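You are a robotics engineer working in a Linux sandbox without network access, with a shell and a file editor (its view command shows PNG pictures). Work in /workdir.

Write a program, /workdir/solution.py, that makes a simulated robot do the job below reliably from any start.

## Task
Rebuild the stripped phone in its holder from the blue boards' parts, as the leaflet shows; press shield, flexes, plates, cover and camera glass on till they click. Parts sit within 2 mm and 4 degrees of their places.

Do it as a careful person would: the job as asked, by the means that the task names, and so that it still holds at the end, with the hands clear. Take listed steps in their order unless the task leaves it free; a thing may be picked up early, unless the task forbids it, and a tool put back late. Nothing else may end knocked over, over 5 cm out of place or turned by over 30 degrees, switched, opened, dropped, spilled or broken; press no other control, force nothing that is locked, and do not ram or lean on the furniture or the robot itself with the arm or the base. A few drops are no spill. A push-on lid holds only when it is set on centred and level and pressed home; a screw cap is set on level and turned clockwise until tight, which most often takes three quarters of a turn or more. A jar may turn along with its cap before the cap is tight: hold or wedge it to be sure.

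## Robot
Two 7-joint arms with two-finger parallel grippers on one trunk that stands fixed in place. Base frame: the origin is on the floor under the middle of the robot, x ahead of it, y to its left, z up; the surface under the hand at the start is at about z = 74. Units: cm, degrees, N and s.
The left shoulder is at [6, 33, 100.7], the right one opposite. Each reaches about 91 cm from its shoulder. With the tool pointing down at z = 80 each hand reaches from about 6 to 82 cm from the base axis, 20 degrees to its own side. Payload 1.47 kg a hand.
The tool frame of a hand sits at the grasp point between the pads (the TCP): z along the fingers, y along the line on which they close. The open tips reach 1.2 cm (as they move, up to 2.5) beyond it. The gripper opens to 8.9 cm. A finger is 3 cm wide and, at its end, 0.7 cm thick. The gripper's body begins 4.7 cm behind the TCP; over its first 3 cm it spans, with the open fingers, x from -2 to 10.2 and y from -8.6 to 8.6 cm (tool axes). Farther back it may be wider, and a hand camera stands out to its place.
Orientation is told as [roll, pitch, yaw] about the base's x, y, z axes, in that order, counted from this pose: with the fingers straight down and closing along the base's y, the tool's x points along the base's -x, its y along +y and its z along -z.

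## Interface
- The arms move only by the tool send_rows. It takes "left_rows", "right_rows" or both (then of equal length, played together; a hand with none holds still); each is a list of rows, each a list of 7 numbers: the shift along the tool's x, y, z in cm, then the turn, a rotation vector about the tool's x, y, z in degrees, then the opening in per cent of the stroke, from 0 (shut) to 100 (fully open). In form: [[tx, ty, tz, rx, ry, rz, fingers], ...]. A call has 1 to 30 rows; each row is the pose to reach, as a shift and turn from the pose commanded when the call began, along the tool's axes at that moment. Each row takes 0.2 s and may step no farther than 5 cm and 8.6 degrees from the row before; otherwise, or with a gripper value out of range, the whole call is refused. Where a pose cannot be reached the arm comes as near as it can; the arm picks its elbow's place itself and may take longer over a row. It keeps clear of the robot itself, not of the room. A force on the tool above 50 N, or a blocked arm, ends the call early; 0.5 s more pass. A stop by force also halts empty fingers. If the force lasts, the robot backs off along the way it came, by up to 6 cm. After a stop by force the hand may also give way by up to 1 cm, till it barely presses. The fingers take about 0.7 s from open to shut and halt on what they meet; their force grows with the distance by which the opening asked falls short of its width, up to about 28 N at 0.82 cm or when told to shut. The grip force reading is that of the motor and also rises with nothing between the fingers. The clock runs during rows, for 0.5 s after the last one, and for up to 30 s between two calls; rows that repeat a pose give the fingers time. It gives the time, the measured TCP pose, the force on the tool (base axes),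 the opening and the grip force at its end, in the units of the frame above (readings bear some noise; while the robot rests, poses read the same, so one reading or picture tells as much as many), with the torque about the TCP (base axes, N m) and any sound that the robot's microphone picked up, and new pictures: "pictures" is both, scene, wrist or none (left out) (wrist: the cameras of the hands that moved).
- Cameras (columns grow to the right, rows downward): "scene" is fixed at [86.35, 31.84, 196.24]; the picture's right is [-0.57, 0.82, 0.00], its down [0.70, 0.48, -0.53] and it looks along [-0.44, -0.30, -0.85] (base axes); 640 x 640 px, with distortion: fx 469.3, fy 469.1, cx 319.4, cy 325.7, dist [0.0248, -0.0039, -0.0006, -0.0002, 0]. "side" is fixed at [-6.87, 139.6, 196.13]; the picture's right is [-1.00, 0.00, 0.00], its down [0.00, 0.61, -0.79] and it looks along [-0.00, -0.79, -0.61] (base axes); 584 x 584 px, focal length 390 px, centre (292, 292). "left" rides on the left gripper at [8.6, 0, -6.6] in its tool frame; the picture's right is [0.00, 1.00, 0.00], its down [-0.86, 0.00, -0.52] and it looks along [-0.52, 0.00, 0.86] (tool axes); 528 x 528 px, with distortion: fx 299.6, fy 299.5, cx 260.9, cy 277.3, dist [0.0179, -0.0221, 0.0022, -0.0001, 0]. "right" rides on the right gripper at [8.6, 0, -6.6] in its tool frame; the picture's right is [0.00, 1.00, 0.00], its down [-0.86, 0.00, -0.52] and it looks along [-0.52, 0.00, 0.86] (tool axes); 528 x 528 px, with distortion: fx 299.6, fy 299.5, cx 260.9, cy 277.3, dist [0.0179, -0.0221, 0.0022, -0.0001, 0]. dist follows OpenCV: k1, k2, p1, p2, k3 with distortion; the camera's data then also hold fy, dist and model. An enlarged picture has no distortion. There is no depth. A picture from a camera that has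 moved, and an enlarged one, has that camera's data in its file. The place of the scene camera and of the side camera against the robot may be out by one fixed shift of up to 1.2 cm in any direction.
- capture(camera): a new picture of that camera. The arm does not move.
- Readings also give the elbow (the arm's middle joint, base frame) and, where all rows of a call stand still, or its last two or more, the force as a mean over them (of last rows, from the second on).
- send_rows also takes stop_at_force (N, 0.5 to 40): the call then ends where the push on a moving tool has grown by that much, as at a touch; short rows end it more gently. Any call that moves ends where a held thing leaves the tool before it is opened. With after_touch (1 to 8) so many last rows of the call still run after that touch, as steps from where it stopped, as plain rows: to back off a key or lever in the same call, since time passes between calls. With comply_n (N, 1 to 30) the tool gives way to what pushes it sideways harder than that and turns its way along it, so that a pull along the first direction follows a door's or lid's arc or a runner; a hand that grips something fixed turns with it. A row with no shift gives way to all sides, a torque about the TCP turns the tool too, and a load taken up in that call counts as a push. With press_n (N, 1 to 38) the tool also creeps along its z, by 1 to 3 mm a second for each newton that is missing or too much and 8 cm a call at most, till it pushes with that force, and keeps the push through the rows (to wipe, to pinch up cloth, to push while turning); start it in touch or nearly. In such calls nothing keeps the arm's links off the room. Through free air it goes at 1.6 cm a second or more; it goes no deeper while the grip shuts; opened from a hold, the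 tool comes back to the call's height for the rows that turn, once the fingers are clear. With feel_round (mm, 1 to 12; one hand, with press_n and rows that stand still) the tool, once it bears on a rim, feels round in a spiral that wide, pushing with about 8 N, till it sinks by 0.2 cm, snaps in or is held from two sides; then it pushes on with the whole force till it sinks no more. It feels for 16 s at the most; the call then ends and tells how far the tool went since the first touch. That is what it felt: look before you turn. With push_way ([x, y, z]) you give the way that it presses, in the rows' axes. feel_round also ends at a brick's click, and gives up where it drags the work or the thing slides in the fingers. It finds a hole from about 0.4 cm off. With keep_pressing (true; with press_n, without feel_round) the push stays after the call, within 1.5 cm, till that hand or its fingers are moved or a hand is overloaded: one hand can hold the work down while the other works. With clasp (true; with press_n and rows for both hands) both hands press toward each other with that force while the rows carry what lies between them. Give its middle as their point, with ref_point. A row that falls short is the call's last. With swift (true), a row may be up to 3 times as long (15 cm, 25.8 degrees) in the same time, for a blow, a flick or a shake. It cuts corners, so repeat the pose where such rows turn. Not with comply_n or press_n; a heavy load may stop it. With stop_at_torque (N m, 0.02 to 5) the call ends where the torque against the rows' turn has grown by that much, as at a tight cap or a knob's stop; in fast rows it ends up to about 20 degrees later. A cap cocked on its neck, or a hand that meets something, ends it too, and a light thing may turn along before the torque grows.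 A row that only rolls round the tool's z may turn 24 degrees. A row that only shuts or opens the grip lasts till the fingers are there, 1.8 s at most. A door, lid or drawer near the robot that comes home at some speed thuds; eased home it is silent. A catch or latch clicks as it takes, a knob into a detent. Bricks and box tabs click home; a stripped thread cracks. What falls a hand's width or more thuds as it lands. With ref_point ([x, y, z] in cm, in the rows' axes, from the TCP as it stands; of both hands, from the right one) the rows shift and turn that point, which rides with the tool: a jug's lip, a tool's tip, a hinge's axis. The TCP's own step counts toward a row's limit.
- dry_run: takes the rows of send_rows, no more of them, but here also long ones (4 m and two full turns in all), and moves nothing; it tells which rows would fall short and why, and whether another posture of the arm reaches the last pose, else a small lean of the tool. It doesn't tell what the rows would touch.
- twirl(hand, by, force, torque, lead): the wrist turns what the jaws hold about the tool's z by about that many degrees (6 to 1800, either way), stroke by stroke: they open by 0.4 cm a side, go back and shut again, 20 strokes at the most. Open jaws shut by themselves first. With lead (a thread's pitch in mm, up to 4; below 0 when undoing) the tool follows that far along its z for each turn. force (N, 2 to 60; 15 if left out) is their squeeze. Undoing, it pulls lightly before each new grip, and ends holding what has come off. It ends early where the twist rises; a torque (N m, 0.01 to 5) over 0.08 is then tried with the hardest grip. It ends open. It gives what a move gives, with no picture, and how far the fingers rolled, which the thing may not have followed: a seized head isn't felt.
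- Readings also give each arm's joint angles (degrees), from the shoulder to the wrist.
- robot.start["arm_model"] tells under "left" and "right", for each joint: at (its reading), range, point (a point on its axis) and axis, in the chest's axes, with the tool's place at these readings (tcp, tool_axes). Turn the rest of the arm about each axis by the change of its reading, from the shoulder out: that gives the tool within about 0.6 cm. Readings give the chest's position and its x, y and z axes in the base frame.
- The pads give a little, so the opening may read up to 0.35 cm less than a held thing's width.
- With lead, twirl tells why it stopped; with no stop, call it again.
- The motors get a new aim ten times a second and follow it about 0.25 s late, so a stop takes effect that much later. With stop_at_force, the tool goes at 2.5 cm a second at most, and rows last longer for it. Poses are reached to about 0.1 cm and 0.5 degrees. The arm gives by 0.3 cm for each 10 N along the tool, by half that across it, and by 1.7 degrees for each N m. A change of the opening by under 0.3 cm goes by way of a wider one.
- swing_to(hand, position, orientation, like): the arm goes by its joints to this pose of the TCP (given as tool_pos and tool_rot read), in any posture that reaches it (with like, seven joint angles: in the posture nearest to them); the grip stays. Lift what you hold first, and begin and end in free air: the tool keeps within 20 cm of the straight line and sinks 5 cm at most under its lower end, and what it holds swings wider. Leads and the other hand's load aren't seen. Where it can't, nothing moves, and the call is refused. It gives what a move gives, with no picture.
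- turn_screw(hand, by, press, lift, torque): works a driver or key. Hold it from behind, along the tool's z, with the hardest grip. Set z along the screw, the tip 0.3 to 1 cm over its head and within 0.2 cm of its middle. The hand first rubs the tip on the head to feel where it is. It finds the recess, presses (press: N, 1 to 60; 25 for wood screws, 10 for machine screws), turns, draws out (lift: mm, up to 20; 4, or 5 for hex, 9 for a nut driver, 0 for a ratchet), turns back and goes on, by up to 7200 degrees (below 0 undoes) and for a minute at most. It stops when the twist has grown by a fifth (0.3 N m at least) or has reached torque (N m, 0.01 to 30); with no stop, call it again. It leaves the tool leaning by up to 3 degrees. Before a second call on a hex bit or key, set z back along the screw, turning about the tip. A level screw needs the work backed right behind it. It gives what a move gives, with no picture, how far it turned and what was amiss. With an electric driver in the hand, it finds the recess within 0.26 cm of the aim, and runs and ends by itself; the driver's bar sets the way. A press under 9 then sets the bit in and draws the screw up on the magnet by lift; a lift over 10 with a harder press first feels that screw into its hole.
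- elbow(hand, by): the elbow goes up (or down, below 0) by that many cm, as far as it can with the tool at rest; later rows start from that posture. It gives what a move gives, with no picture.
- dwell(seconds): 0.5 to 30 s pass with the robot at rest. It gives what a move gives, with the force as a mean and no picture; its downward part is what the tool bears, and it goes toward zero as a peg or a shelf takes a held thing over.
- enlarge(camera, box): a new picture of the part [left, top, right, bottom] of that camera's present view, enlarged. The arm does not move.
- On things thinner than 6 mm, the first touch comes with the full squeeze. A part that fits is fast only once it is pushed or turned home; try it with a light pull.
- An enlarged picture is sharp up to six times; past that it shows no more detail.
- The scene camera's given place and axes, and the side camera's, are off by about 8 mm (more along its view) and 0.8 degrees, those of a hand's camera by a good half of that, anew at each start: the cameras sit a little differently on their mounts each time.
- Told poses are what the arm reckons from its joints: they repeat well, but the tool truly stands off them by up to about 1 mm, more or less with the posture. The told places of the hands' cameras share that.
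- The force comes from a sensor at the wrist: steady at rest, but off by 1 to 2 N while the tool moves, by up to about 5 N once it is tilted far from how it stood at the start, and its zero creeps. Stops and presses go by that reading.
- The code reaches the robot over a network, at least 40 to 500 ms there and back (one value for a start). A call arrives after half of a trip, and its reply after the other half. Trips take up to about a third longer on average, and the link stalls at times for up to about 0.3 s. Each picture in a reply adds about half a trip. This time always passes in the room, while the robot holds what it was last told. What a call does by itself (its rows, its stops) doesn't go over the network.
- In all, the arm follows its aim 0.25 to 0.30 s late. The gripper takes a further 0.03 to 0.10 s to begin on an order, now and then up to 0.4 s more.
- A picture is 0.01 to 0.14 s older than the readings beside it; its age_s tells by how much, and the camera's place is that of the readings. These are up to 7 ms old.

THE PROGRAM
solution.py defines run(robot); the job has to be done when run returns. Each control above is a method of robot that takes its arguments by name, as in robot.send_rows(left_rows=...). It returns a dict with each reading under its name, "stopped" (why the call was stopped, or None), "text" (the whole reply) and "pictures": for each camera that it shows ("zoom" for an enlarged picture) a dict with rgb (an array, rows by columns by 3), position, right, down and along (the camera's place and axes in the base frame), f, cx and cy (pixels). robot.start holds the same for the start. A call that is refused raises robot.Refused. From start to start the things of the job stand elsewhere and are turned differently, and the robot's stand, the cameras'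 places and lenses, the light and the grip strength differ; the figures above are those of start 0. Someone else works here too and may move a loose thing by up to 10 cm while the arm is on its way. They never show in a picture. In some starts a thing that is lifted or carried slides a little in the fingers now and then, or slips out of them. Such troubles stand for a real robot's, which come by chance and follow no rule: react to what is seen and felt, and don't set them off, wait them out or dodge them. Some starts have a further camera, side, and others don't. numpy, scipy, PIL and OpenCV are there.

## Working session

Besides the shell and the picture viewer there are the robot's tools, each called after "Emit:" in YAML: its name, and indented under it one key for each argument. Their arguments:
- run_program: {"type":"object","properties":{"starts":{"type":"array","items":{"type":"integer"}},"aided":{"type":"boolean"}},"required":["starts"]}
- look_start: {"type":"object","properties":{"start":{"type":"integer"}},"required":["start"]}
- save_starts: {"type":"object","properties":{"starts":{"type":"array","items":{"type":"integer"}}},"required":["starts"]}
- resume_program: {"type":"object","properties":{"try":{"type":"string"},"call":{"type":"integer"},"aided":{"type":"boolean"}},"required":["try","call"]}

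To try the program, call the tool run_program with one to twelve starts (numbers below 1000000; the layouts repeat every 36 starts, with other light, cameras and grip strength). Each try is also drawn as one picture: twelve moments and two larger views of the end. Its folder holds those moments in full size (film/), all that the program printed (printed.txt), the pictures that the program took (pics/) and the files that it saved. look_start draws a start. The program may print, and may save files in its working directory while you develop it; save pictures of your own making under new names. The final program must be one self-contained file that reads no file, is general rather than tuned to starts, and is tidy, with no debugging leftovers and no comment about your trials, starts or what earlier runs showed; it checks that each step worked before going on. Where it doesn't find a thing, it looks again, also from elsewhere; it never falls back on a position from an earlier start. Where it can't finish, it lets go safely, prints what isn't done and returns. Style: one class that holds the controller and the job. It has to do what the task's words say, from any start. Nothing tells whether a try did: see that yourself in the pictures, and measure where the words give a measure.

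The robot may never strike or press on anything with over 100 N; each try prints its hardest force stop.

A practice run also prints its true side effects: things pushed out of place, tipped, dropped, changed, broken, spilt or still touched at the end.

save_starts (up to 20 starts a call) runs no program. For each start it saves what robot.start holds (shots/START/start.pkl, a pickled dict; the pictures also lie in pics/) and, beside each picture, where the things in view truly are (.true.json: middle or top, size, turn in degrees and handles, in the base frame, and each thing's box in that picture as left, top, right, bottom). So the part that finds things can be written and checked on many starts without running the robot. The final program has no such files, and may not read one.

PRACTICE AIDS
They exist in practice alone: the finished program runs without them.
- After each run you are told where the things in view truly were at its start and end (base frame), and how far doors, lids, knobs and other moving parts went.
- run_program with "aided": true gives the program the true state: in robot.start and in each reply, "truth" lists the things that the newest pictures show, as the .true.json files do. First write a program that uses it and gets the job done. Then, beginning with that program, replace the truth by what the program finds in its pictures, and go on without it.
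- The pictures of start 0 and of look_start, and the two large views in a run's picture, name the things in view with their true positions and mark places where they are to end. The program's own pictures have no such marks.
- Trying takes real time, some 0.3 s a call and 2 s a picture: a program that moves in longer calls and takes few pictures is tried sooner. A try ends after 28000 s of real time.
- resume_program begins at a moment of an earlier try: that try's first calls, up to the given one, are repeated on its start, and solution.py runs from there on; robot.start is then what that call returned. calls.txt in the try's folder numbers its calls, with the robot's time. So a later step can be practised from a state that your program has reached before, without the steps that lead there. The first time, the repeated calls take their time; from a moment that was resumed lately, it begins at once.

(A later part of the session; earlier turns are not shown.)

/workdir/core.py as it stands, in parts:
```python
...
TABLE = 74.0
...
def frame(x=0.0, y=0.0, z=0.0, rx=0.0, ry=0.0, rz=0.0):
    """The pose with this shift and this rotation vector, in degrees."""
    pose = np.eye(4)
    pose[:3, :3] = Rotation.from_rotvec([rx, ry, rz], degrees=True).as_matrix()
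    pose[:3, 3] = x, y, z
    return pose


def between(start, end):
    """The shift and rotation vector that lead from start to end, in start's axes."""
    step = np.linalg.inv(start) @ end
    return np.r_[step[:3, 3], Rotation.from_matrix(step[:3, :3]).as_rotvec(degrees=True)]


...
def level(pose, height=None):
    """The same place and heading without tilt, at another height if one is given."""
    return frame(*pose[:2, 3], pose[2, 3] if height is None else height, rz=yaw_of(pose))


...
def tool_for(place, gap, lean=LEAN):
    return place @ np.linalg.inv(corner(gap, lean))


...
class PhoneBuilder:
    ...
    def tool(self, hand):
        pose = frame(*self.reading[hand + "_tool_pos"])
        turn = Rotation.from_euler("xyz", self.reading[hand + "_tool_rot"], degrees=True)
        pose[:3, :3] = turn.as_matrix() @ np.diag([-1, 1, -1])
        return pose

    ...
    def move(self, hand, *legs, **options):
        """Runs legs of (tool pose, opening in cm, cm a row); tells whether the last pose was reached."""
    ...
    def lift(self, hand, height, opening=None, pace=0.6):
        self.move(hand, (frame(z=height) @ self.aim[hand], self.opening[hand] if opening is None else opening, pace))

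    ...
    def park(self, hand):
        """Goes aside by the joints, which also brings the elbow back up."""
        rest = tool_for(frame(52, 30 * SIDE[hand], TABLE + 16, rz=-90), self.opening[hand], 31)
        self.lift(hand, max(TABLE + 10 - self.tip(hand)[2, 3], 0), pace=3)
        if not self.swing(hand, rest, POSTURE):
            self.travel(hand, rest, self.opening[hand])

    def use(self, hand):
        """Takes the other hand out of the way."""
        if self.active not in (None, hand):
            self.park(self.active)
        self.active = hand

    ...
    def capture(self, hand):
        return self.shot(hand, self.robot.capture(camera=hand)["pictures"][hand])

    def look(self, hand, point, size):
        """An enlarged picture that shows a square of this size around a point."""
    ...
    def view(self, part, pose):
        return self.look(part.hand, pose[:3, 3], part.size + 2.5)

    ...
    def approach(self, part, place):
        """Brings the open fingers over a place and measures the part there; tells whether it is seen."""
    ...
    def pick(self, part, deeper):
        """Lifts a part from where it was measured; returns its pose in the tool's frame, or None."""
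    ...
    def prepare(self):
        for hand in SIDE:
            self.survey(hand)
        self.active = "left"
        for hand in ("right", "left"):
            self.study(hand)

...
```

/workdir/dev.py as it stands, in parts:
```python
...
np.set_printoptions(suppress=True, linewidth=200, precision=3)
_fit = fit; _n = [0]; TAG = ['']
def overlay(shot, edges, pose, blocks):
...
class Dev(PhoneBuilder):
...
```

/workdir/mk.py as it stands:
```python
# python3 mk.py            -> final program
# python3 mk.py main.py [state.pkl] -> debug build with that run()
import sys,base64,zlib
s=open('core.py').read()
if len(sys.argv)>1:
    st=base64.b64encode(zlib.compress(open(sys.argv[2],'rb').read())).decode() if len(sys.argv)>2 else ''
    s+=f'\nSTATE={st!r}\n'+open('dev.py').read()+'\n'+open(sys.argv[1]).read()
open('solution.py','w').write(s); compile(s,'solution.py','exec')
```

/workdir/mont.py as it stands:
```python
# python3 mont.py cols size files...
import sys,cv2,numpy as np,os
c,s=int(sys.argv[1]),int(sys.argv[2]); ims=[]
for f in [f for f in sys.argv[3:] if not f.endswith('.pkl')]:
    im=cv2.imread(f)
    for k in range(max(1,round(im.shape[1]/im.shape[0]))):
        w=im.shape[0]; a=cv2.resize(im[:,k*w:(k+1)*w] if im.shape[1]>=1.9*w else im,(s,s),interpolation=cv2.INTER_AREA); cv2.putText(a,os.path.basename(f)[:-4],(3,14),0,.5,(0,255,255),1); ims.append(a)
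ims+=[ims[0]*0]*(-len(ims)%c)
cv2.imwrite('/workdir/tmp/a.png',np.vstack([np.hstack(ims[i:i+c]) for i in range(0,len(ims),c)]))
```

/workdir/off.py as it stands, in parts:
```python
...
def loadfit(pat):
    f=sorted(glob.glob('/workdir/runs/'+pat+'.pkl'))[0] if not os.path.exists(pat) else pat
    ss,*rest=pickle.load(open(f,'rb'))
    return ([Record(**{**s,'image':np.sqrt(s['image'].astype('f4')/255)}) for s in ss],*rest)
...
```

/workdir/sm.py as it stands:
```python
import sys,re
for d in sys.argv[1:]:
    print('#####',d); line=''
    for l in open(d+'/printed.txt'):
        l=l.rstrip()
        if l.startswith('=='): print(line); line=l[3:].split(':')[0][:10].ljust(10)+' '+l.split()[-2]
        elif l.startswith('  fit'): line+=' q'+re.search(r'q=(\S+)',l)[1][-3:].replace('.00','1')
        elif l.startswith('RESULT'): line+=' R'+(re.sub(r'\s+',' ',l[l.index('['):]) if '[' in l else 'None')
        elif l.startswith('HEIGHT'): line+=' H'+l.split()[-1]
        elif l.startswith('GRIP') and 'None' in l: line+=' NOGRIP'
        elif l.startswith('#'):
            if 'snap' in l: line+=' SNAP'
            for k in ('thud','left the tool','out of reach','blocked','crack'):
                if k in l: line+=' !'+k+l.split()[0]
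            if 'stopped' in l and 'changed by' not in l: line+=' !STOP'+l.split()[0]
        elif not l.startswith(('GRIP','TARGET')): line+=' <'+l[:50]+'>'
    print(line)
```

View /workdir/runs/021_start9/f074_battery_flex.jpg

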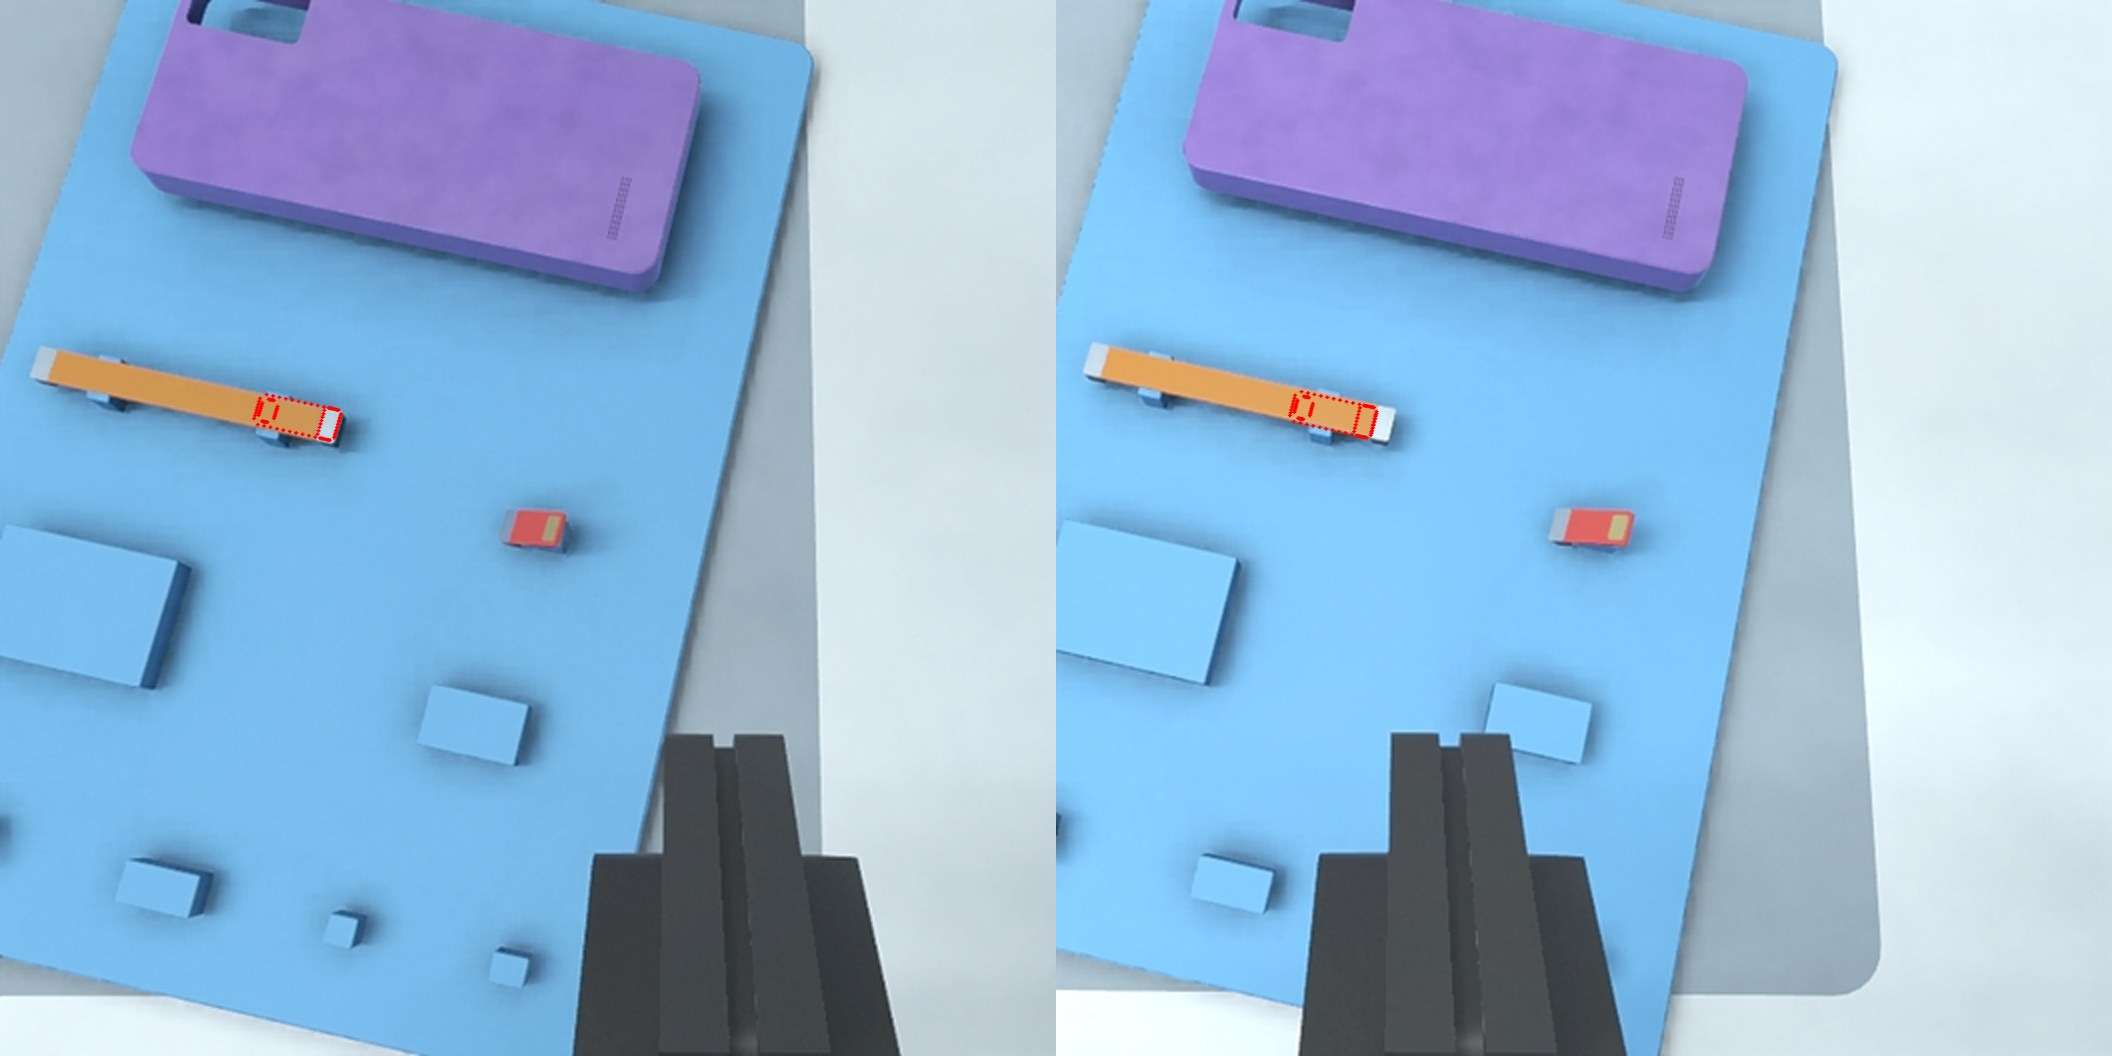

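```bash
cd /workdir; python3 sm.py runs/021_start1 | grep "back cover"; python3 sm.py runs/021_start2 | grep "main camer"; python3 sm.py runs/021_start{5,7,8,10,13} | grep -E "#####|SLIDE|!|NOGRIP|None" | cut -c1-400; for d in runs/021_*; do echo -n "$d: "; grep -A3 "^==" $d/printed.txt | grep "  fit" | sed -E 's/.*d=\[ *([-0-9.]+) +([-0-9.]+) .* ([-0-9.]+) *\] at.*/\1 \2 \3/' | awk '{d=sqrt($1*$1+$2*$2); if(d>m)m=d; a=($3<0)?-$3:$3; if(a>y)y=a} END{print m,y}'; done
```

```text
back cover 344 q.80 q1 q.79 q.92 q.94 q.80 q.81 R[-0.071 -0.135 -1.072] <SLIDE back cover> H0.401 q.79 q.90 R[ 0.113 -0.065 -0.038] H0.28 <SLIDE back cover> H0.288 q.74 q.91 R[ 0.028 -0.162 0.977] <SLIDE back cover> H0.107 q.71 q.94 R[ 0.047 -0.185 0.033] <SLIDE back cover> H0.233 q.72 q.95 R[ 0.059 -0.196 -0.13 ] <SLIDE back cover> H0.328 q.74 q.93 R[-0.002 -0.183 -0.091] <SLIDE back cover> H0.194 q.80 q.93 q.94 q.79 q.84 R[-0.056 -0.025 -0.486] H0.34 <SLIDE back cover> H0.36 q.78 q.91 R[-0.012 -0.039 -1.831] <SLIDE back cover> H0.205 q.80 q.91 R[ 0.002 -0.007 -1.001] H0.22 <SLIDE back cover> H0.211 q.81 q.73 q.82 q.60 R[ 0.022 -0.033 -0.316] H0.204 SNAP
main camer 128 q1 q.83 q.96 q.97 q.98 R[ 0.008 -0.029 -2.369] H0.162 <SLIDE main camera> H0.142 q.97 q.98 R[-0.028 -0.057 -2.382] H0.164 <SLIDE main camera> H0.174 q.95 q1 R[-0.014 -0.137 -2.178] <SLIDE main camera> H0.166 q.97 q1 R[-0.01 -0.127 -2.3 ] <SLIDE main camera> H0.201 q.96 q1 R[-0.004 -0.111 -2.056] <SLIDE main camera> H0.16 q.96 q1 R[ 0.003 -0.1 -1.882] H0.156 <SLIDE main camera> H0.159 q.96 q.89 q.98 q.98 q1 R[-0.007 0.031 -0.063] H0.054
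##### runs/021_start5
##### runs/021_start7
##### runs/021_start8
board plat 325 q.91 q.99 q.99 q.98 q.98 R[ 0.023 -0.061 3.406] <SLIDE board plate> SNAP H0.004 q.99 q.95 R[ 0.033 -0.048 2.288] H0.014
camera gla 373 q.75 q.84 q.58 q.45 q.20 q.84 q.86 q.98 q.70 q.85 q.58 q.43 q.55 R[ 0.076 -0.121 2.486] <SLIDE camera glass> H0.122 SNAP q.98 q.79 q.81 q.45 q.45 q.45 R[ 0.055 -0.075 1.926] H0.039 <The phone is rebuilt.>
##### runs/021_start10
main camer 128 q1 q.83 q.96 q.94 q1 R[-0.007 -0.001 -1.212] H0.161 <SLIDE main camera> H0.157 q.91 q1 R[ 0.025 -0.061 -0.999] H0.123
battery    214 q.84 q.92 q1 q.92 q.90 R[ 0.043 0.067 -0.187] <SLIDE battery> H-0.04 q.78 q.91 R[-0.006 -0.051 0.184] H-0.013
##### runs/021_start13
charging c 241 q.97 q.98 q.99 q.93 q.97 R[ 0.168 -0.056 -0.001] <SLIDE charging coil> H-0.006 q.91 q1 R[-0.042 -0.02 0.12 ] H0.02
runs/021_start1: 0.308506 0.381
runs/021_start10: 0.172073 0.564
runs/021_start11: 0.141241 0.439
runs/021_start12: 0.303819 0.489
runs/021_start13: 0.135207 0.202
runs/021_start2: 0.182016 0.319
runs/021_start4: 0.215081 0.298
runs/021_start5: 0.233555 0.331
runs/021_start6: 0.212603 0.303
runs/021_start7: 0.295327 0.496
runs/021_start8: 0.181466 0.316
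runs/021_start9: 0.151093 0.477
```

```bash
cd /workdir; grep -A34 "== back cover" runs/021_start1/printed.txt | cut -c1-150 | sed -E 's/ E \[.*//'; ls runs/021_start1/*cover*.jpg | tr '\n' ' '
```

```text
== back cover: state 344 t=517.7
#345 t519.2 l tip [69.058 13.883 83.865] yaw -90.0 tilt [-0.1  0.1] gap 0.0 22.9N F [0.4, 0.8, 0.0]
#346 t521.2 l tip [51.969 30.051 89.969] yaw -90.0 tilt [-13.8  -0.2] gap 0.0 22.9N F [0.4, 0.9, -0.2]
#347 t524.3 r tip [ 77.864 -15.769  77.027] yaw -116.5 tilt [0.2 0.2] gap 1.01 0.1N F [2.2, 0.8, 0.7]
#348 t526.2 r tip [ 77.754 -15.689  76.947] yaw -116.5 tilt [0.2 0.2] gap 1.01 0.1N F [2.0, 0.5, 1.2]
  fit f089_back_cover q=0.80 d=[0.199 0.058 0.    0.    0.    0.056] at [ 73.063 -20.945  75.293] -116.37
  fit f090_back_cover q=1.00 d=[ 0.029 -0.029 -0.128  0.     0.     0.08 ] at [ 73.06  -20.953  75.165] -116.35
  fit f091_back_cover q=0.79 d=[ 0.    -0.026 -0.14   0.     0.     0.095] at [ 72.525 -22.029  75.153] -116.33
#350 t529.8 r tip [ 77.794 -15.889  75.637] yaw -116.5 tilt [0.2 0.2] gap 1.01 0.1N F [2.1, 0.3, 1.9]
#351 t531.3 r tip [ 77.743 -15.881  75.63 ] yaw -116.4 tilt [ 0.  -0.2] gap 0.31 24.9N F [2.4, 0.4, 1.6]
#352 t533.0 r tip [ 77.743 -15.891  77.61 ] yaw -116.4 tilt [ 0.  -0.2] gap 0.31 25.5N F [2.3, 0.3, 1.3]
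GRIP back cover [-6.624  1.947  0.463]
#353 t536.1 r tip [71.424 15.147 77.301] yaw -90.2 tilt [ 0.1 -0.2] gap 0.31 25.5N F [2.2, 0.5, 1.3]
#354 t537.2 r tip [71.404 15.16  77.341] yaw -90.2 tilt [ 0.1 -0.1] gap 0.31 25.2N F [2.0, 0.5, 1.2]
  fit f092_back_cover q=0.92 d=[ 0.005  0.079  0.     1.76  -0.99   0.239] at [71.457 15.155 77.376] -90.02
  fit f093_back_cover q=0.94 d=[-0.067 -0.009 -0.034  0.015  0.008  0.115] at [69.466  8.576 75.611] -89.86
TARGET [71.32  15.217 76.421]
#357 t540.0 r tip [71.391 15.213 76.45 ] yaw -90.3 tilt [-1.8  0.9] gap 0.31 24.8N F [1.9, 0.9, 1.5]
#358 t542.2 r tip [71.348 15.218 77.698] yaw -90.2 tilt [-1.7  1. ] gap 2.21 0.0N F [1.9, 0.3, 1.6]
  fit f094_back_cover q=0.80 d=[-0.012  0.012 -0.069  0.     0.013  0.103] at [69.487  8.521 75.575] -89.87
  fit f095_back_cover q=0.81 d=[-0.071 -0.135  0.037 -0.     0.    -1.072] at [69.352  8.591 75.713] -90.94
RESULT back cover [-0.071 -0.135 -1.072]
SLIDE back cover
#361 t544.9 r tip [69.307  4.069 77.597] yaw -91.0 tilt [0.1 0.2] gap 0.0 22.6N F [2.4, 0.4, 1.5]
#362 t546.1 r tip [69.292  4.086 77.526] yaw -91.0 tilt [0.  0.1] gap 0.0 22.5N F [1.9, 0.5, 1.2]
#363 t547.9 r tip [69.302  4.056 76.936] yaw -91.0 tilt [0.  0.1] gap 0.0 22.2N F [2.0, 0.6, 1.7]
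HEIGHT back cover 0.401
#364 t550.2 r tip [69.493  4.02  76.856] yaw -90.9 tilt [0.  0.2] gap 0.0 22.5N F [1.7, 1.4, 3.3]
#365 t551.7 r tip [69.522  3.956 78.156] yaw -91.0 tilt [0.  0.1] gap 0.0 22.4N F [1.7, 0.5, 1.5]
#366 t553.4 r tip [68.648  3.988 78.991] yaw -91.0 tilt [0.  0.1] gap 8.88 0.1N F [1.5, 0.2, 1.6]
  fit f096_back_cover q=0.79 d=[-0.    -0.009  0.056 -0.019 -0.038 -0.138] at [69.465  8.508 75.7  ] -90.11
  fit f097_back_cover q=0.90 d=[ 0.113 -0.065  0.14  -0.    -0.    -0.038] at [69.399  8.393 75.939] -90.15
RESULT back cover [ 0.113 -0.065 -0.038]
#369 t555.7 r tip [69.473  8.284 77.658] yaw -90.2 tilt [ 0.2 -0.3] gap 0.2 3.5N F [1.7, 1.0, 2.5]
#370 t556.8 r tip [69.392  8.424 77.659] yaw -89.9 tilt [ 0.2 -0.1] gap 0.0 19.8N F [1.7, 0.7, 1.9]
runs/021_start1/f089_back_cover.jpg runs/021_start1/f090_back_cover.jpg runs/021_start1/f091_back_cover.jpg runs/021_start1/f092_back_cover.jpg runs/021_start1/f093_back_cover.jpg runs/021_start1/f094_back_cover.jpg runs/021_start1/f095_back_cover.jpg runs/021_start1/f096_back_cover.jpg runs/021_start1/f097_back_cover.jpg runs/021_start1/f098_back_cover.jpg runs/021_start1/f099_back_cover.jpg runs/021_start1/f100_back_cover.jpg runs/021_start1/f101_back_cover.jpg runs/021_start1/f102_back_cover.jpg runs/021_start1/f103_back_cover.jpg runs/021_start1/f104_back_cover.jpg runs/021_start1/f105_back_cover.jpg runs/021_start1/f106_back_cover.jpg runs/021_start1/f107_back_cover.jpg runs/021_start1/f108_back_cover.jpg runs/021_start1/f109_back_cover.jpg runs/021_start1/f110_back_cover.jpg runs/021_start1/f111_back_cover.jpg runs/021_start1/f112_back_cover.jpg runs/021_start1/f113_back_cover.jpg runs/021_start1/f114_back_cover.jpg runs/021_start1/f115_back_cover.jpg runs/021_start1/f116_back_cover.jpg runs/021_start1/f117_back_cover.jpg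 runs/021_start1/f118_back_cover.jpg 
```

```bash
cd /workdir; d=runs/021_start1; python3 mont.py 3 560 $d/f087*.jpg $d/f092*.jpg $d/f095*.jpg $d/f097*.jpg $d/f109*.jpg $d/f118*.jpg; grep -A140 "== back cover" $d/printed.txt | sed -E 's/ E \[[^]]*\] J \[[^]]*\]//' | cut -c1-140 | sed -n '88,112p'
```

```text
#408 t615.5 r tip [69.378  4.029 76.843] yaw -90.1 tilt [-0.3 -0. ] gap 0.0 21.7N F [0.8, 0.9, 4.2] 
#409 t617.0 r tip [69.538  4.005 78.095] yaw -90.2 tilt [-0.1  0.1] gap 0.0 22.5N F [2.5, 0.5, 0.9] 
#410 t618.9 r tip [68.655  4.015 78.951] yaw -90.2 tilt [-0.1  0.1] gap 8.88 0.0N F [2.2, 0.6, 1.0] 
#411 t621.2 r tip [71.279 15.068 77.368] yaw -90.2 tilt [0.3 0.2] gap 1.01 0.0N F [2.0, 0.8, 1.1] 
#412 t623.1 r tip [71.169 15.144 77.373] yaw -90.2 tilt [-0.1 -0.1] gap 1.01 0.0N F [1.6, 1.1, 1.2] 
  fit f106_back_cover q=0.80 d=[-0.049 -0.006  0.     0.     0.     0.221] at [69.284  8.554 75.749] -89.94
#414 t625.6 r tip [71.214 15.194 76.404] yaw -90.2 tilt [ 0.  -0.1] gap 1.01 0.0N F [1.5, 0.6, 3.9] 
#415 t627.1 r tip [71.244 15.14  76.411] yaw -90.2 tilt [ 0.1 -0.1] gap 0.31 25.1N F [1.9, -0.3, 4.8] 
#416 t628.6 r tip [71.174 15.235 77.669] yaw -90.2 tilt [-0.1 -0.1] gap 0.31 25.3N F [1.7, 0.9, 1.2] 
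GRIP back cover [-6.584  1.968  0.661]
#417 t629.6 r tip [71.384 15.115 77.519] yaw -90.2 tilt [-0.1 -0.1] gap 0.31 25.0N F [1.7, 1.1, 1.2] 
#418 t630.8 r tip [71.389 15.115 77.56 ] yaw -90.2 tilt [ 0.  -0.1] gap 0.31 25.8N F [1.9, 1.0, 1.4] 
  fit f107_back_cover q=0.93 d=[ 0.004  0.002  0.    -0.955 -0.418  0.589] at [71.344 15.111 77.398] -89.58
  fit f108_back_cover q=0.94 d=[-0.054  0.011 -0.021  0.007  0.007  0.055] at [69.486  8.562 75.623] -89.92
TARGET [71.443 15.197 76.434]
#421 t633.5 r tip [71.388 15.232 76.512] yaw -90.4 tilt [1.  0.6] gap 0.31 24.6N F [1.6, 1.0, 1.7] 
#422 t635.2 r tip [71.446 15.187 77.669] yaw -90.5 tilt [0.9 0.5] gap 2.21 0.2N F [2.0, 1.0, 1.3] 
  fit f109_back_cover q=0.79 d=[ 0.023 -0.011 -0.057  0.04   0.018  0.025] at [69.464  8.486 75.587] -89.95
  fit f110_back_cover q=0.84 d=[-0.056 -0.025 -0.037 -0.    -0.    -0.486] at [69.438  8.542 75.65 ] -90.44
RESULT back cover [-0.056 -0.025 -0.486]
#425 t638.2 r tip [69.427  8.528 77.507] yaw -90.4 tilt [0.1 0.1] gap 0.0 22.8N F [1.6, 1.1, 1.4] 
#426 t639.2 r tip [69.457  8.538 77.637] yaw -90.4 tilt [0.1 0.1] gap 0.0 21.7N F [1.9, 1.5, 1.5] 
#427 t641.4 r tip [69.447  8.538 76.887] yaw -90.4 tilt [0.1 0.1] gap 0.0 22.2N F [1.5, 1.1, 2.0] stopped in row 6 (right hand): the force o
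HEIGHT back cover 0.34
#428 t642.9 r tip [69.412  8.528 78.146] yaw -90.4 tilt [0.  0.1] gap 0.0 22.5N F [1.7, 1.2, 1.4] 
```

View /workdir/tmp/a.png

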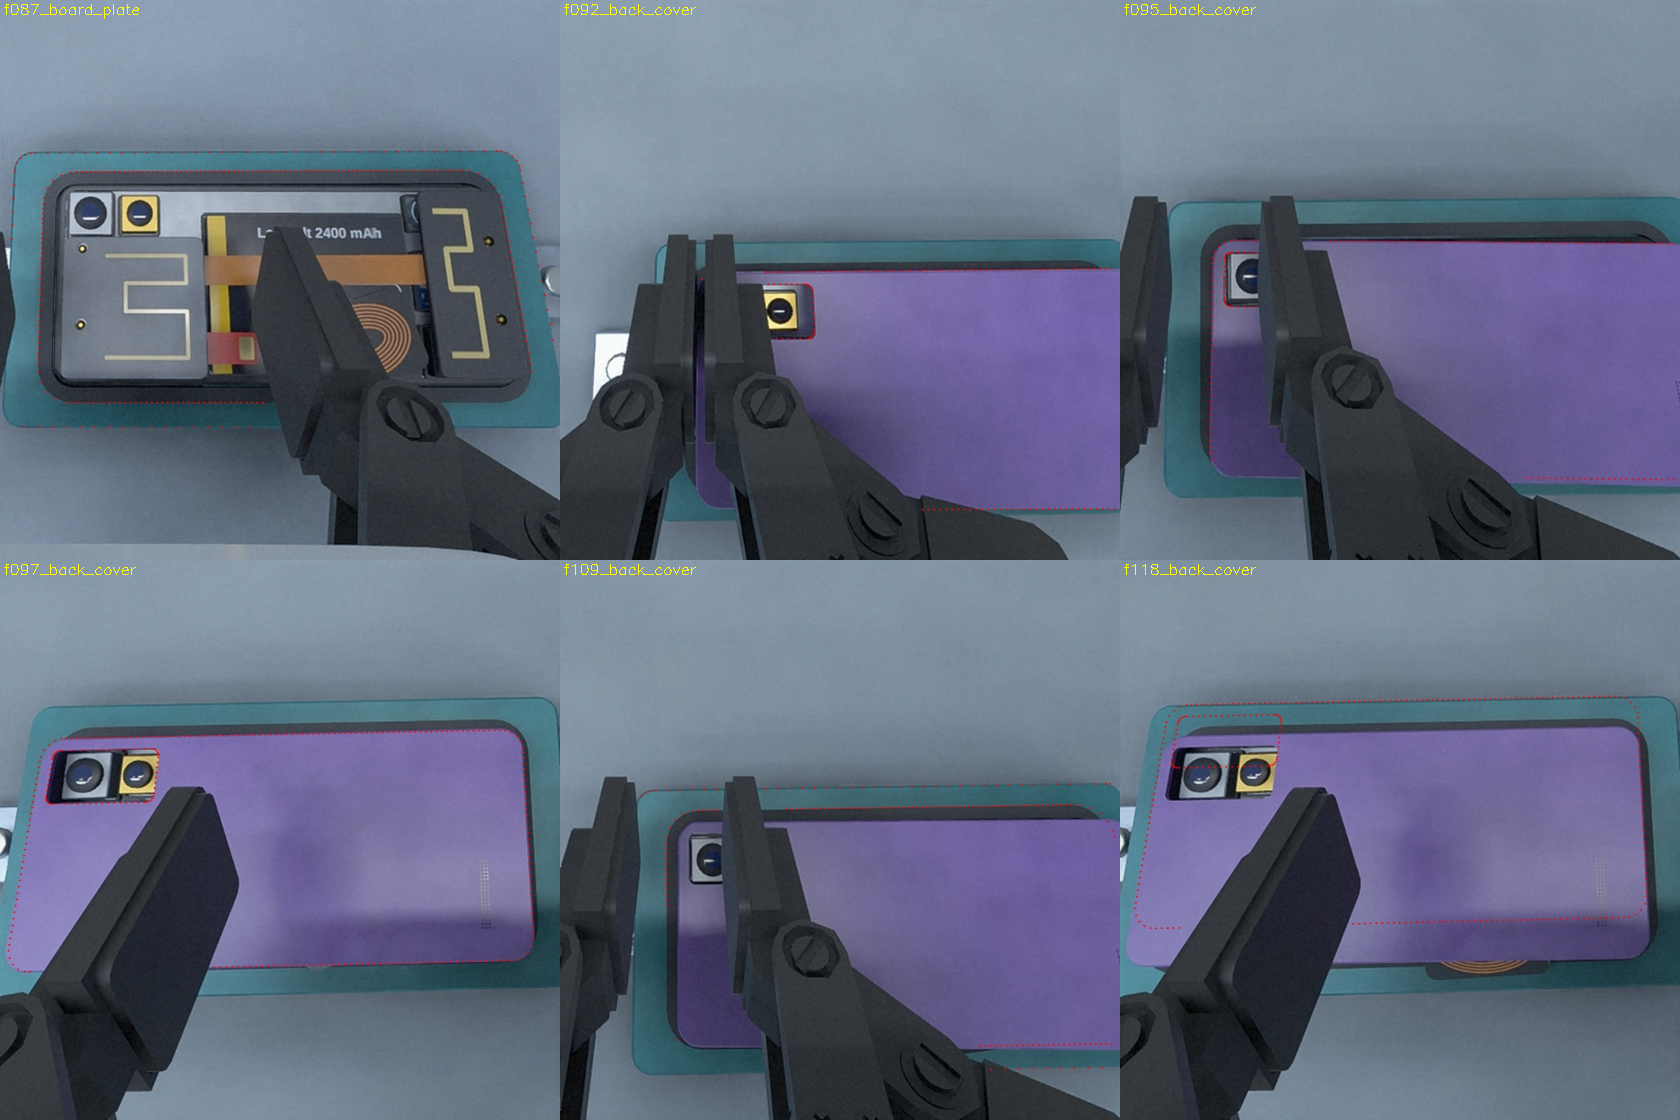

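```bash
cd /workdir; cp core.py core_v3.py; python3 - <<'E'
s=open('dev.py').read()
s=s.replace("_fit = fit;","""import builtins
_log = []
def print(*a, **k):
    if not _log: _log.append(open('log.txt', 'w'))
    builtins.print(*a, file=_log[0], flush=True)
    if str(a[0]).startswith(('The phone', 'Not ', 'Stopped', '>>')): builtins.print(*a)
_fit = fit;""",1)
open('dev.py','w').write(s)
s=open('sm.py').read().replace("open(d+'/printed.txt')","open(d+('/log.txt' if __import__('os').path.exists(d+'/log.txt') else '/printed.txt'))")
open('sm.py','w').write(s)
s=open('off.py').read()+"\nprint=builtins.print\n"
open('off.py','w').write(s)
E
cat > tmp/e3.py <<'E'
exec(open('/workdir/off.py').read())
for d in sorted(glob.glob('/workdir/runs/021_*')):
    fs=sorted(glob.glob(d+'/f*main_camera.pkl'))
    ss,edges,guess,reach,spread,blocks,pose,q=loadfit(fs[1])
    p2,q2=_fit(ss,edges,guess,(0,.5,0,0,0,4),(0.02,.3,0,0,0,3))
    p3,q3=_fit(ss,edges,guess,(0,.5,0,0,0,4),(0.02,.3,0.1,8,8,3))
    res=[l for l in open(d+'/printed.txt') if l.startswith('RESULT main camera')][0].strip()[18:]
    print(d[-7:],round(q,2),between(guess,pose)[[1,5]],round(q2,2),between(guess,p2)[[0,1,5]],round(q3,2),between(guess,p3),res)
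E
python3 tmp/e3.py
```

```text
_start1 0.97 [ 0.028 -0.031] 0.94 [ 0.007  0.019 -2.386] 1.0 [-0.007 -0.005 -0.043 -5.133  1.694 -3.096]  [ 0.022 -0.002  0.444]
start10 0.83 [ 0.03  -0.037] 1.0 [ 0.014  0.029 -2.685] 1.0 [ 0.006  0.024 -0.215 -1.922  0.515 -3.566]  [-0.007 -0.001 -1.212]
start11 0.53 [ 0.08  -0.039] 0.97 [-0.017  0.103 -7.851] 0.97 [-0.001  0.116 -0.07   2.453 -2.563 -7.762]  [ 0.021  0.003 -1.901]
start12 0.97 [0.077 0.049] 1.0 [-0.009  0.077  2.872] 1.0 [-0.001  0.068 -0.162 -1.896 -0.614  2.59 ]  [ 0.008  0.008 -0.223]
start13 0.83 [ 0.045 -0.043] 1.0 [ 0.028  0.044 -1.79 ] 0.97 [ 0.021  0.035 -0.138 -2.544 -0.083 -1.941]  [-0.009  0.028 -0.303]
_start2 0.83 [ 0.056 -0.046] 1.0 [ 0.012  0.059 -3.292] 1.0 [ 0.001  0.077 -0.225  4.939  1.81  -3.157]  [ 0.008 -0.029 -2.369]
_start4 0.81 [ 0.04  -0.063] 0.95 [ 0.023  0.043 -4.168] 0.97 [ 0.013  0.026 -0.126 -1.967  3.529 -3.533]  [0.046 0.045 0.344]
_start5 0.97 [0.03  0.053] 0.95 [-0.004  0.034  3.371] 0.95 [-0.002  0.038 -0.027  0.843 -0.439  3.354]  [ 0.02   0.015 -1.252]
_start6 1.0 [0.084 0.023] 1.0 [-0.017  0.084  0.703] 0.92 [ 0.015  0.082 -0.144  0.239 -5.664  0.812]  [0.016 0.01  1.377]
_start7 0.83 [0.029 0.039] 0.97 [-0.012  0.039  4.228] 1.0 [-0.004  0.049 -0.287  0.862 -0.7    4.243]  [-0.001  0.01  -0.397]
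_start8 0.97 [0.061 0.042] 1.0 [-0.001  0.062  2.392] 1.0 [-0.01   0.068 -0.127  1.627  1.952  2.208]  [0.024 0.054 0.121]
_start9 0.94 [0.076 0.043] 0.95 [-0.008  0.075  2.587] 0.97 [-0.001  0.076 -0.15   0.496 -2.443  1.519]  [ 0.033 -0.003 -2.436]
```

```bash
cd /workdir; cat > m_drop.py <<'E'
def run(robot):
    b=Dev(robot); b.prepare()
    rng=np.random.default_rng(int(abs(robot.start['left_tool_pos'][0]*1000+robot.start['right_tool_pos'][1]*77)))
    names=[n for n in b.parts if b.parts[n].hand=='left']+[n for n in b.parts if b.parts[n].hand=='right']
    for name in names:
        part=b.parts[name]; hand=part.hand; TAG[0]=name.replace(' ','_'); b.use(hand)
        if not b.approach(part,part.pose): print('skip',name); continue
        ref=b.view(part,part.pose); home=part.pose.copy()
        held=b.pick(part,0)
        if held is None: continue
        seat=b.phone[hand]@(frame(*part.seat[1:]) if part.seat[0]=='phone' else frame(*b.parts[part.seat[0]].seat[1:])@frame(*part.seat[1:]))
        target=level(seat,76.95)@np.linalg.inv(held); here=b.aim[hand]; way=between(here,target); L=np.linalg.norm(way[:3])
        kind=rng.random(); n=int(np.ceil(L/3)); sq=b.opening[hand]
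        if kind<0.4:
            d=rng.uniform(0.2,0.6)*max(part.shapes[0][2],1.2)+0.1; p=here@frame(*way*d/L)
            b.move(hand,(p,sq,3),(p,sq,3),(p,part.width+0.4,3),(p,part.width+0.4,3))
        else:
            k=int(rng.integers(1,n+1))
            b.move(hand,*[(here@frame(*way*min(i,n)/n),sq if i<k else part.width+0.4,3.5) for i in range(1,min(k+1,n)+2)])
        last=b.tool(hand)@held
        b.lift(hand,4,pace=2); shots=[]; truths=[]
        for side in (-6,6):
            b.reach(hand,tool_for(frame(last[0,3]-8,last[1,3]+side,TABLE+8,rz=-90),0,31),0)
            shots.append(b.look(hand,[*last[:2,3],TABLE+1],12+part.size))
            truths.append(b.reading.get('truth'))
        r=b.robot.capture(camera=hand)
        pk=lambda s:{**vars(s),'image':np.rint(s.image**2*255).astype('u1')}
        pickle.dump(dict(name=name,shots=[pk(s) for s in shots],ref=pk(ref),home=home,last=last,kind=kind,truth=r.get('truth'),phone=b.phone[hand],board=b.board[hand],poses={n:p.pose for n,p in b.parts.items()}),open(f'drop_{TAG[0]}.pkl','wb'))
    b.park(b.active)
E
python3 mk.py m_drop.py
```

```text
(no output)
```

Emit:
run_program:
  starts: [14,16,17,18,19,20]
  aided: true

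```text
start 14: the program ran to its end; ended at 352 s after 326 calls; force stops 0; side effects: none; picture: runs/022_start14/film.png
truly, at the start (base frame, cm): green main board middle [65.8, 30.9, 75.5], turned -93.0 degrees; blue dock board middle [51.9, -8.3, 75.5], turned -95.0 degrees; ear speaker middle [58.3, 32.6, 75.5], turned -93.0 degrees; front camera middle [58.1, 28.4, 75.6], turned -93.0 degrees; main camera middle [57.8, 24.2, 75.7], turned -93.0 degrees; wide camera middle [61.7, 23.9, 75.7], turned -93.0 degrees; speaker box middle [51.4, -13.7, 75.6], turned -95.0 degrees; coin motor middle [51.0, -18.1, 75.5], turned -95.0 degrees; headphone jack middle [50.6, -22.1, 75.6], turned -95.0 degrees; slim battery middle [57.7, -10.3, 75.5], turned -95.0 degrees; charging coil middle [56.1, -20.4, 75.4], turned -95.0 degrees; chip shield middle [66.2, 24.9, 75.3], turned -93.0 degrees; long flex middle [63.3, -12.0, 75.2], turned -95.0 degrees; battery flex middle [61.0, -21.4, 75.2], turned -95.0 degrees; board cover plate middle [72.7, 29.7, 75.4], turned -93.0 degrees; dock cover plate middle [73.4, 23.9, 75.4], turned -93.0 degrees
truly, at the end (base frame, cm): green main board middle [67.3, 19.9, 74.3], turned -96.0 degrees; blue dock board middle [59.2, -2.6, 74.2], turned -98.0 degrees; ear speaker middle [59.8, 30.2, 74.7], turned -93.0 degrees; wide camera middle [61.7, 23.9, 75.7], turned -92.0 degrees; speaker box middle [52.6, -13.1, 75.1], turned -97.0 degrees; coin motor middle [65.1, -4.1, 74.2], turned -37.0 degrees; headphone jack middle [71.3, -2.6, 74.3], turned -142.0 degrees; slim battery middle [63.4, 0.4, 75.0], turned -75.0 degrees; charging coil middle [56.1, -20.3, 75.4], turned -96.0 degrees; chip shield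 middle [66.8, 22.5, 74.6], turned -93.0 degrees; long flex middle [65.6, -8.0, 74.7], turned -94.0 degrees; battery flex middle [61.3, -20.5, 75.0], turned -109.0 degrees; board cover plate middle [72.4, 28.5, 75.4], turned -94.0 degrees; dock cover plate middle [73.3, 23.8, 75.4], turned -95.0 degrees; purple back cover middle [70.8, -11.5, 75.5], turned -93.0 degrees; camera glass middle [78.9, 25.6, 75.1], turned -85.0 degrees

start 16: the program ran to its end; ended at 346 s after 326 calls; force stops 0; side effects: none; picture: runs/022_start16/film.png
truly, at the start (base frame, cm): green main board middle [63.5, 30.6, 75.5], turned -91.0 degrees; blue dock board middle [49.8, -10.4, 75.5], turned -91.0 degrees; ear speaker middle [56.0, 31.9, 75.5], turned -91.0 degrees; front camera middle [55.9, 27.8, 75.6], turned -91.0 degrees; main camera middle [55.8, 23.6, 75.7], turned -91.0 degrees; wide camera middle [59.7, 23.5, 75.7], turned -91.0 degrees; speaker box middle [49.8, -15.8, 75.6], turned -91.0 degrees; coin motor middle [49.7, -20.2, 75.5], turned -91.0 degrees; headphone jack middle [49.7, -24.2, 75.6], turned -91.0 degrees; slim battery middle [55.8, -11.9, 75.5], turned -91.0 degrees; charging coil middle [55.0, -22.0, 75.4], turned -91.0 degrees; chip shield middle [64.2, 24.6, 75.3], turned -91.0 degrees; long flex middle [61.5, -13.1, 75.2], turned -91.0 degrees; battery flex middle [60.0, -22.7, 75.2], turned -91.0 degrees; board cover plate middle [70.5, 29.6, 75.4], turned -91.0 degrees; dock cover plate middle [71.4, 23.8, 75.4], turned -91.0 degrees
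truly, at the end (base frame, cm): green main board middle [64.0, 29.4, 75.4], turned -91.0 degrees; blue dock board middle [56.2, -5.7, 74.2], turned -123.0 degrees; ear speaker middle [65.3, 19.4, 74.2], turned -134.0 degrees; front camera middle [57.5, 25.4, 74.8], turned 68.0 degrees; main camera middle [59.5, 18.4, 74.4], turned -91.0 degrees; wide camera middle [61.8, 21.5, 74.9], turned -96.0 degrees; speaker box middle [52.0, -13.4, 74.8], turned -89.0 degrees; coin motor middle [50.5, -19.2, 74.7], turned 27.0 degrees; headphone jack middle [51.6, -21.7, 74.8], turned -91.0 degrees; slim battery middle [55.9, -11.7, 75.5], turned -91.0 degrees; charging coil middle [55.3, -21.3, 75.4], turned -89.0 degrees; chip shield middle [65.2, 21.9, 74.6], turned -90.0 degrees; long flex middle [63.8, -7.3, 74.5], turned -91.0 degrees; battery flex middle [60.2, -21.8, 75.0], turned -90.0 degrees; board cover plate middle [70.3, 28.7, 75.4], turned -91.0 degrees; dock cover plate middle [71.3, 22.7, 75.2], turned -94.0 degrees

start 17: the program ran to its end; ended at 350 s after 317 calls; force stops 0; side effects: none; picture: runs/022_start17/film.png
truly, at the start (base frame, cm): green main board middle [68.3, 26.0, 75.5], turned -88.0 degrees; blue dock board middle [57.0, -20.5, 75.5], turned -69.0 degrees; ear speaker middle [60.8, 26.9, 75.5], turned -88.0 degrees; front camera middle [60.9, 22.7, 75.6], turned -88.0 degrees; main camera middle [61.0, 18.5, 75.7], turned -88.0 degrees; wide camera middle [64.9, 18.7, 75.7], turned -88.0 degrees; speaker box middle [58.9, -25.5, 75.6], turned -69.0 degrees; coin motor middle [60.5, -29.6, 75.5], turned -69.0 degrees; headphone jack middle [61.9, -33.4, 75.6], turned -69.0 degrees; slim battery middle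 [63.1, -19.6, 75.5], turned -69.0 degrees; charging coil middle [66.1, -29.4, 75.4], turned -69.0 degrees; chip shield middle [69.3, 20.0, 75.3], turned -88.0 degrees; long flex middle [68.8, -18.7, 75.2], turned -69.0 degrees; battery flex middle [71.0, -28.2, 75.2], turned -69.0 degrees; board cover plate middle [75.3, 25.4, 75.4], turned -88.0 degrees; dock cover plate middle [76.5, 19.6, 75.4], turned -88.0 degrees
truly, at the end (base frame, cm): green main board middle [69.5, 21.5, 75.2], turned -91.0 degrees; blue dock board middle [58.3, -19.3, 74.7], turned -65.0 degrees; ear speaker middle [68.2, 17.3, 74.7], turned -100.0 degrees; front camera middle [70.8, 12.7, 74.3], turned -69.0 degrees; wide camera middle [74.4, 9.3, 76.2], turned 113.0 degrees; speaker box middle [61.1, -24.0, 74.8], turned -75.0 degrees; headphone jack middle [63.1, -33.0, 74.8], turned -49.0 degrees; slim battery middle [64.9, -17.4, 75.4], turned -64.0 degrees; charging coil middle [66.2, -28.6, 75.4], turned -68.0 degrees; long flex middle [71.0, -10.2, 74.5], turned -73.0 degrees; battery flex middle [71.5, -14.8, 74.6], turned -68.0 degrees; board cover plate middle [75.4, 25.4, 75.4], turned -89.0 degrees; dock cover plate middle [76.4, 18.9, 75.4], turned -88.0 degrees; purple back cover middle [77.9, -19.4, 75.8], turned -69.0 degrees; camera glass middle [82.8, 23.4, 75.5], turned -89.0 degrees; fingerprint reader middle [64.2, 37.3, 75.5], turned -90.0 degrees

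start 18: the program ran to its end; ended at 417 s after 326 calls; force stops 0; side effects: none; picture: runs/022_start18/film.png
truly, at the start (base frame, cm): green main board middle [61.8, 30.4, 75.5], turned -93.0 degrees; blue dock board middle [49.3, -10.4, 75.5], turned -95.0 degrees; ear speaker middle [54.4, 32.0, 75.5], turned -93.0 degrees; front camera middle [54.2, 27.8, 75.6], turned -93.0 degrees; main camera middle [53.9, 23.6, 75.7], turned -93.0 degrees; wide camera middle [57.8, 23.4, 75.7], turned -93.0 degrees; speaker box middle [48.9, -15.8, 75.6], turned -95.0 degrees; coin motor middle [48.5, -20.2, 75.5], turned -95.0 degrees; headphone jack middle [48.2, -24.2, 75.6], turned -95.0 degrees; slim battery middle [55.2, -12.3, 75.5], turned -95.0 degrees; charging coil middle [53.7, -22.4, 75.4], turned -95.0 degrees; chip shield middle [62.3, 24.4, 75.3], turned -93.0 degrees; long flex middle [60.8, -14.0, 75.2], turned -95.0 degrees; battery flex middle [58.6, -23.4, 75.2], turned -95.0 degrees; board cover plate middle [68.8, 29.3, 75.4], turned -93.0 degrees; dock cover plate middle [69.5, 23.4, 75.4], turned -93.0 degrees
truly, at the end (base frame, cm): green main board middle [62.3, 29.2, 75.4], turned -93.0 degrees; blue dock board middle [51.9, -8.6, 74.7], turned -97.0 degrees; main camera middle [50.9, 24.0, 74.6], turned -98.0 degrees; speaker box middle [49.3, -15.3, 75.6], turned -94.0 degrees; coin motor middle [49.8, -19.7, 75.0], turned 25.0 degrees; headphone jack middle [65.7, -4.3, 74.3], turned -91.0 degrees; slim battery middle [56.7, -9.9, 75.4], turned -93.0 degrees; charging coil middle [63.4, -3.2, 74.1], turned -85.0 degrees; long flex middle [62.3, -11.6, 74.7], turned -94.0 degrees; battery flex middle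 [59.2, -22.8, 74.8], turned -86.0 degrees; board cover plate middle [68.8, 27.5, 75.3], turned -93.0 degrees; dock cover plate middle [69.5, 19.4, 74.7], turned -87.0 degrees; purple back cover middle [68.8, -14.1, 75.7], turned -93.0 degrees; camera glass middle [75.3, 23.8, 74.7], turned -91.0 degrees; small blue parts board middle [65.7, 27.2, 74.6], turned -93.0 degrees; stop sleeve middle [63.5, 40.1, 75.3], turned -90.0 degrees

start 19: the program ran to its end; ended at 405 s after 320 calls; force stops 0; side effects: none; picture: runs/022_start19/film.png
truly, at the start (base frame, cm): green main board middle [65.9, 30.0, 75.5], turned -83.0 degrees; blue dock board middle [56.7, -8.7, 75.5], turned -111.0 degrees; ear speaker middle [58.3, 30.3, 75.5], turned -83.0 degrees; front camera middle [58.8, 26.1, 75.6], turned -83.0 degrees; main camera middle [59.3, 22.0, 75.7], turned -83.0 degrees; wide camera middle [63.1, 22.4, 75.7], turned -83.0 degrees; speaker box middle [54.8, -13.8, 75.6], turned -111.0 degrees; coin motor middle [53.3, -17.9, 75.5], turned -111.0 degrees; headphone jack middle [51.9, -21.7, 75.6], turned -111.0 degrees; slim battery middle [61.8, -12.1, 75.5], turned -111.0 degrees; charging coil middle [57.6, -21.5, 75.4], turned -111.0 degrees; chip shield middle [67.4, 24.1, 75.3], turned -83.0 degrees; long flex middle [66.8, -15.3, 75.2], turned -111.0 degrees; battery flex middle [62.1, -23.8, 75.2], turned -111.0 degrees; board cover plate middle [72.9, 30.0, 75.4], turned -83.0 degrees; dock cover plate middle [74.6, 24.4, 75.4], turned -83.0 degrees
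truly, at the end (base frame, cm): green main board middle [66.9, 22.4, 75.1], turned -84.0 degrees; blue dock board middle [56.8, -8.7, 75.5], turned -111.0 degrees; ear speaker middle [69.3, 14.5, 75.9], turned -90.0 degrees; main camera middle [60.8, 22.3, 75.1], turned -85.0 degrees; wide camera middle [62.1, 17.9, 74.5], turned 8.0 degrees; speaker box middle [55.2, -13.2, 75.6], turned -110.0 degrees; coin motor middle [54.0, -16.6, 74.7], turned 71.0 degrees; slim battery middle [65.0, -2.9, 74.2], turned -102.0 degrees; charging coil middle [61.8, -10.2, 75.4], turned -103.0 degrees; chip shield middle [67.5, 23.5, 75.2], turned -80.0 degrees; long flex middle [68.6, -0.9, 75.1], turned -100.0 degrees; battery flex middle [64.2, -10.2, 75.0], turned -108.0 degrees; board cover plate middle [72.5, 28.4, 75.4], turned -84.0 degrees; dock cover plate middle [74.4, 23.4, 75.3], turned -83.0 degrees; purple back cover middle [72.6, -18.0, 75.8], turned -109.0 degrees; camera glass middle [78.9, 25.5, 74.7], turned -83.0 degrees

start 20: the program ran to its end; ended at 346 s after 326 calls; force stops 0; side effects: none; picture: runs/022_start20/film.png
truly, at the start (base frame, cm): green main board middle [66.6, 25.4, 75.5], turned -84.0 degrees; blue dock board middle [54.7, -22.9, 75.5], turned -67.0 degrees; ear speaker middle [59.0, 25.8, 75.5], turned -84.0 degrees; front camera middle [59.4, 21.7, 75.6], turned -84.0 degrees; main camera middle [59.8, 17.5, 75.7], turned -84.0 degrees; wide camera middle [63.7, 17.9, 75.7], turned -84.0 degrees; speaker box middle [56.8, -27.9, 75.6], turned -67.0 degrees; coin motor middle [58.5, -31.9, 75.5], turned -67.0 degrees; headphone jack middle [60.1, -35.6, 75.6], turned -67.0 degrees; slim battery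 middle [60.7, -21.9, 75.5], turned -67.0 degrees; charging coil middle [64.1, -31.5, 75.4], turned -67.0 degrees; chip shield middle [68.0, 19.5, 75.3], turned -84.0 degrees; long flex middle [66.5, -20.7, 75.2], turned -67.0 degrees; battery flex middle [69.0, -30.1, 75.2], turned -67.0 degrees; board cover plate middle [73.6, 25.3, 75.4], turned -84.0 degrees; dock cover plate middle [75.2, 19.6, 75.4], turned -84.0 degrees
truly, at the end (base frame, cm): green main board middle [66.9, 23.9, 75.2], turned -85.0 degrees; blue dock board middle [57.1, -21.5, 74.7], turned -84.0 degrees; main camera middle [60.2, 17.2, 75.7], turned -85.0 degrees; wide camera middle [63.7, 13.3, 74.4], turned -110.0 degrees; speaker box middle [57.1, -27.3, 75.6], turned -67.0 degrees; coin motor middle [58.6, -28.9, 74.7], turned -66.0 degrees; headphone jack middle [60.3, -35.2, 75.6], turned -67.0 degrees; slim battery middle [63.6, -13.0, 74.5], turned -78.0 degrees; charging coil middle [64.6, -29.7, 75.1], turned -54.0 degrees; chip shield middle [68.1, 18.6, 75.0], turned -87.0 degrees; long flex middle [67.8, -12.0, 74.5], turned -76.0 degrees; battery flex middle [68.6, -13.4, 74.3], turned -91.0 degrees; board cover plate middle [71.4, 16.9, 74.6], turned -83.0 degrees; dock cover plate middle [70.9, 3.6, 75.9], turned -89.0 degrees; purple back cover middle [72.1, -8.1, 75.7], turned -79.0 degrees; camera glass middle [79.3, 23.5, 74.7], turned -85.0 degrees
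```

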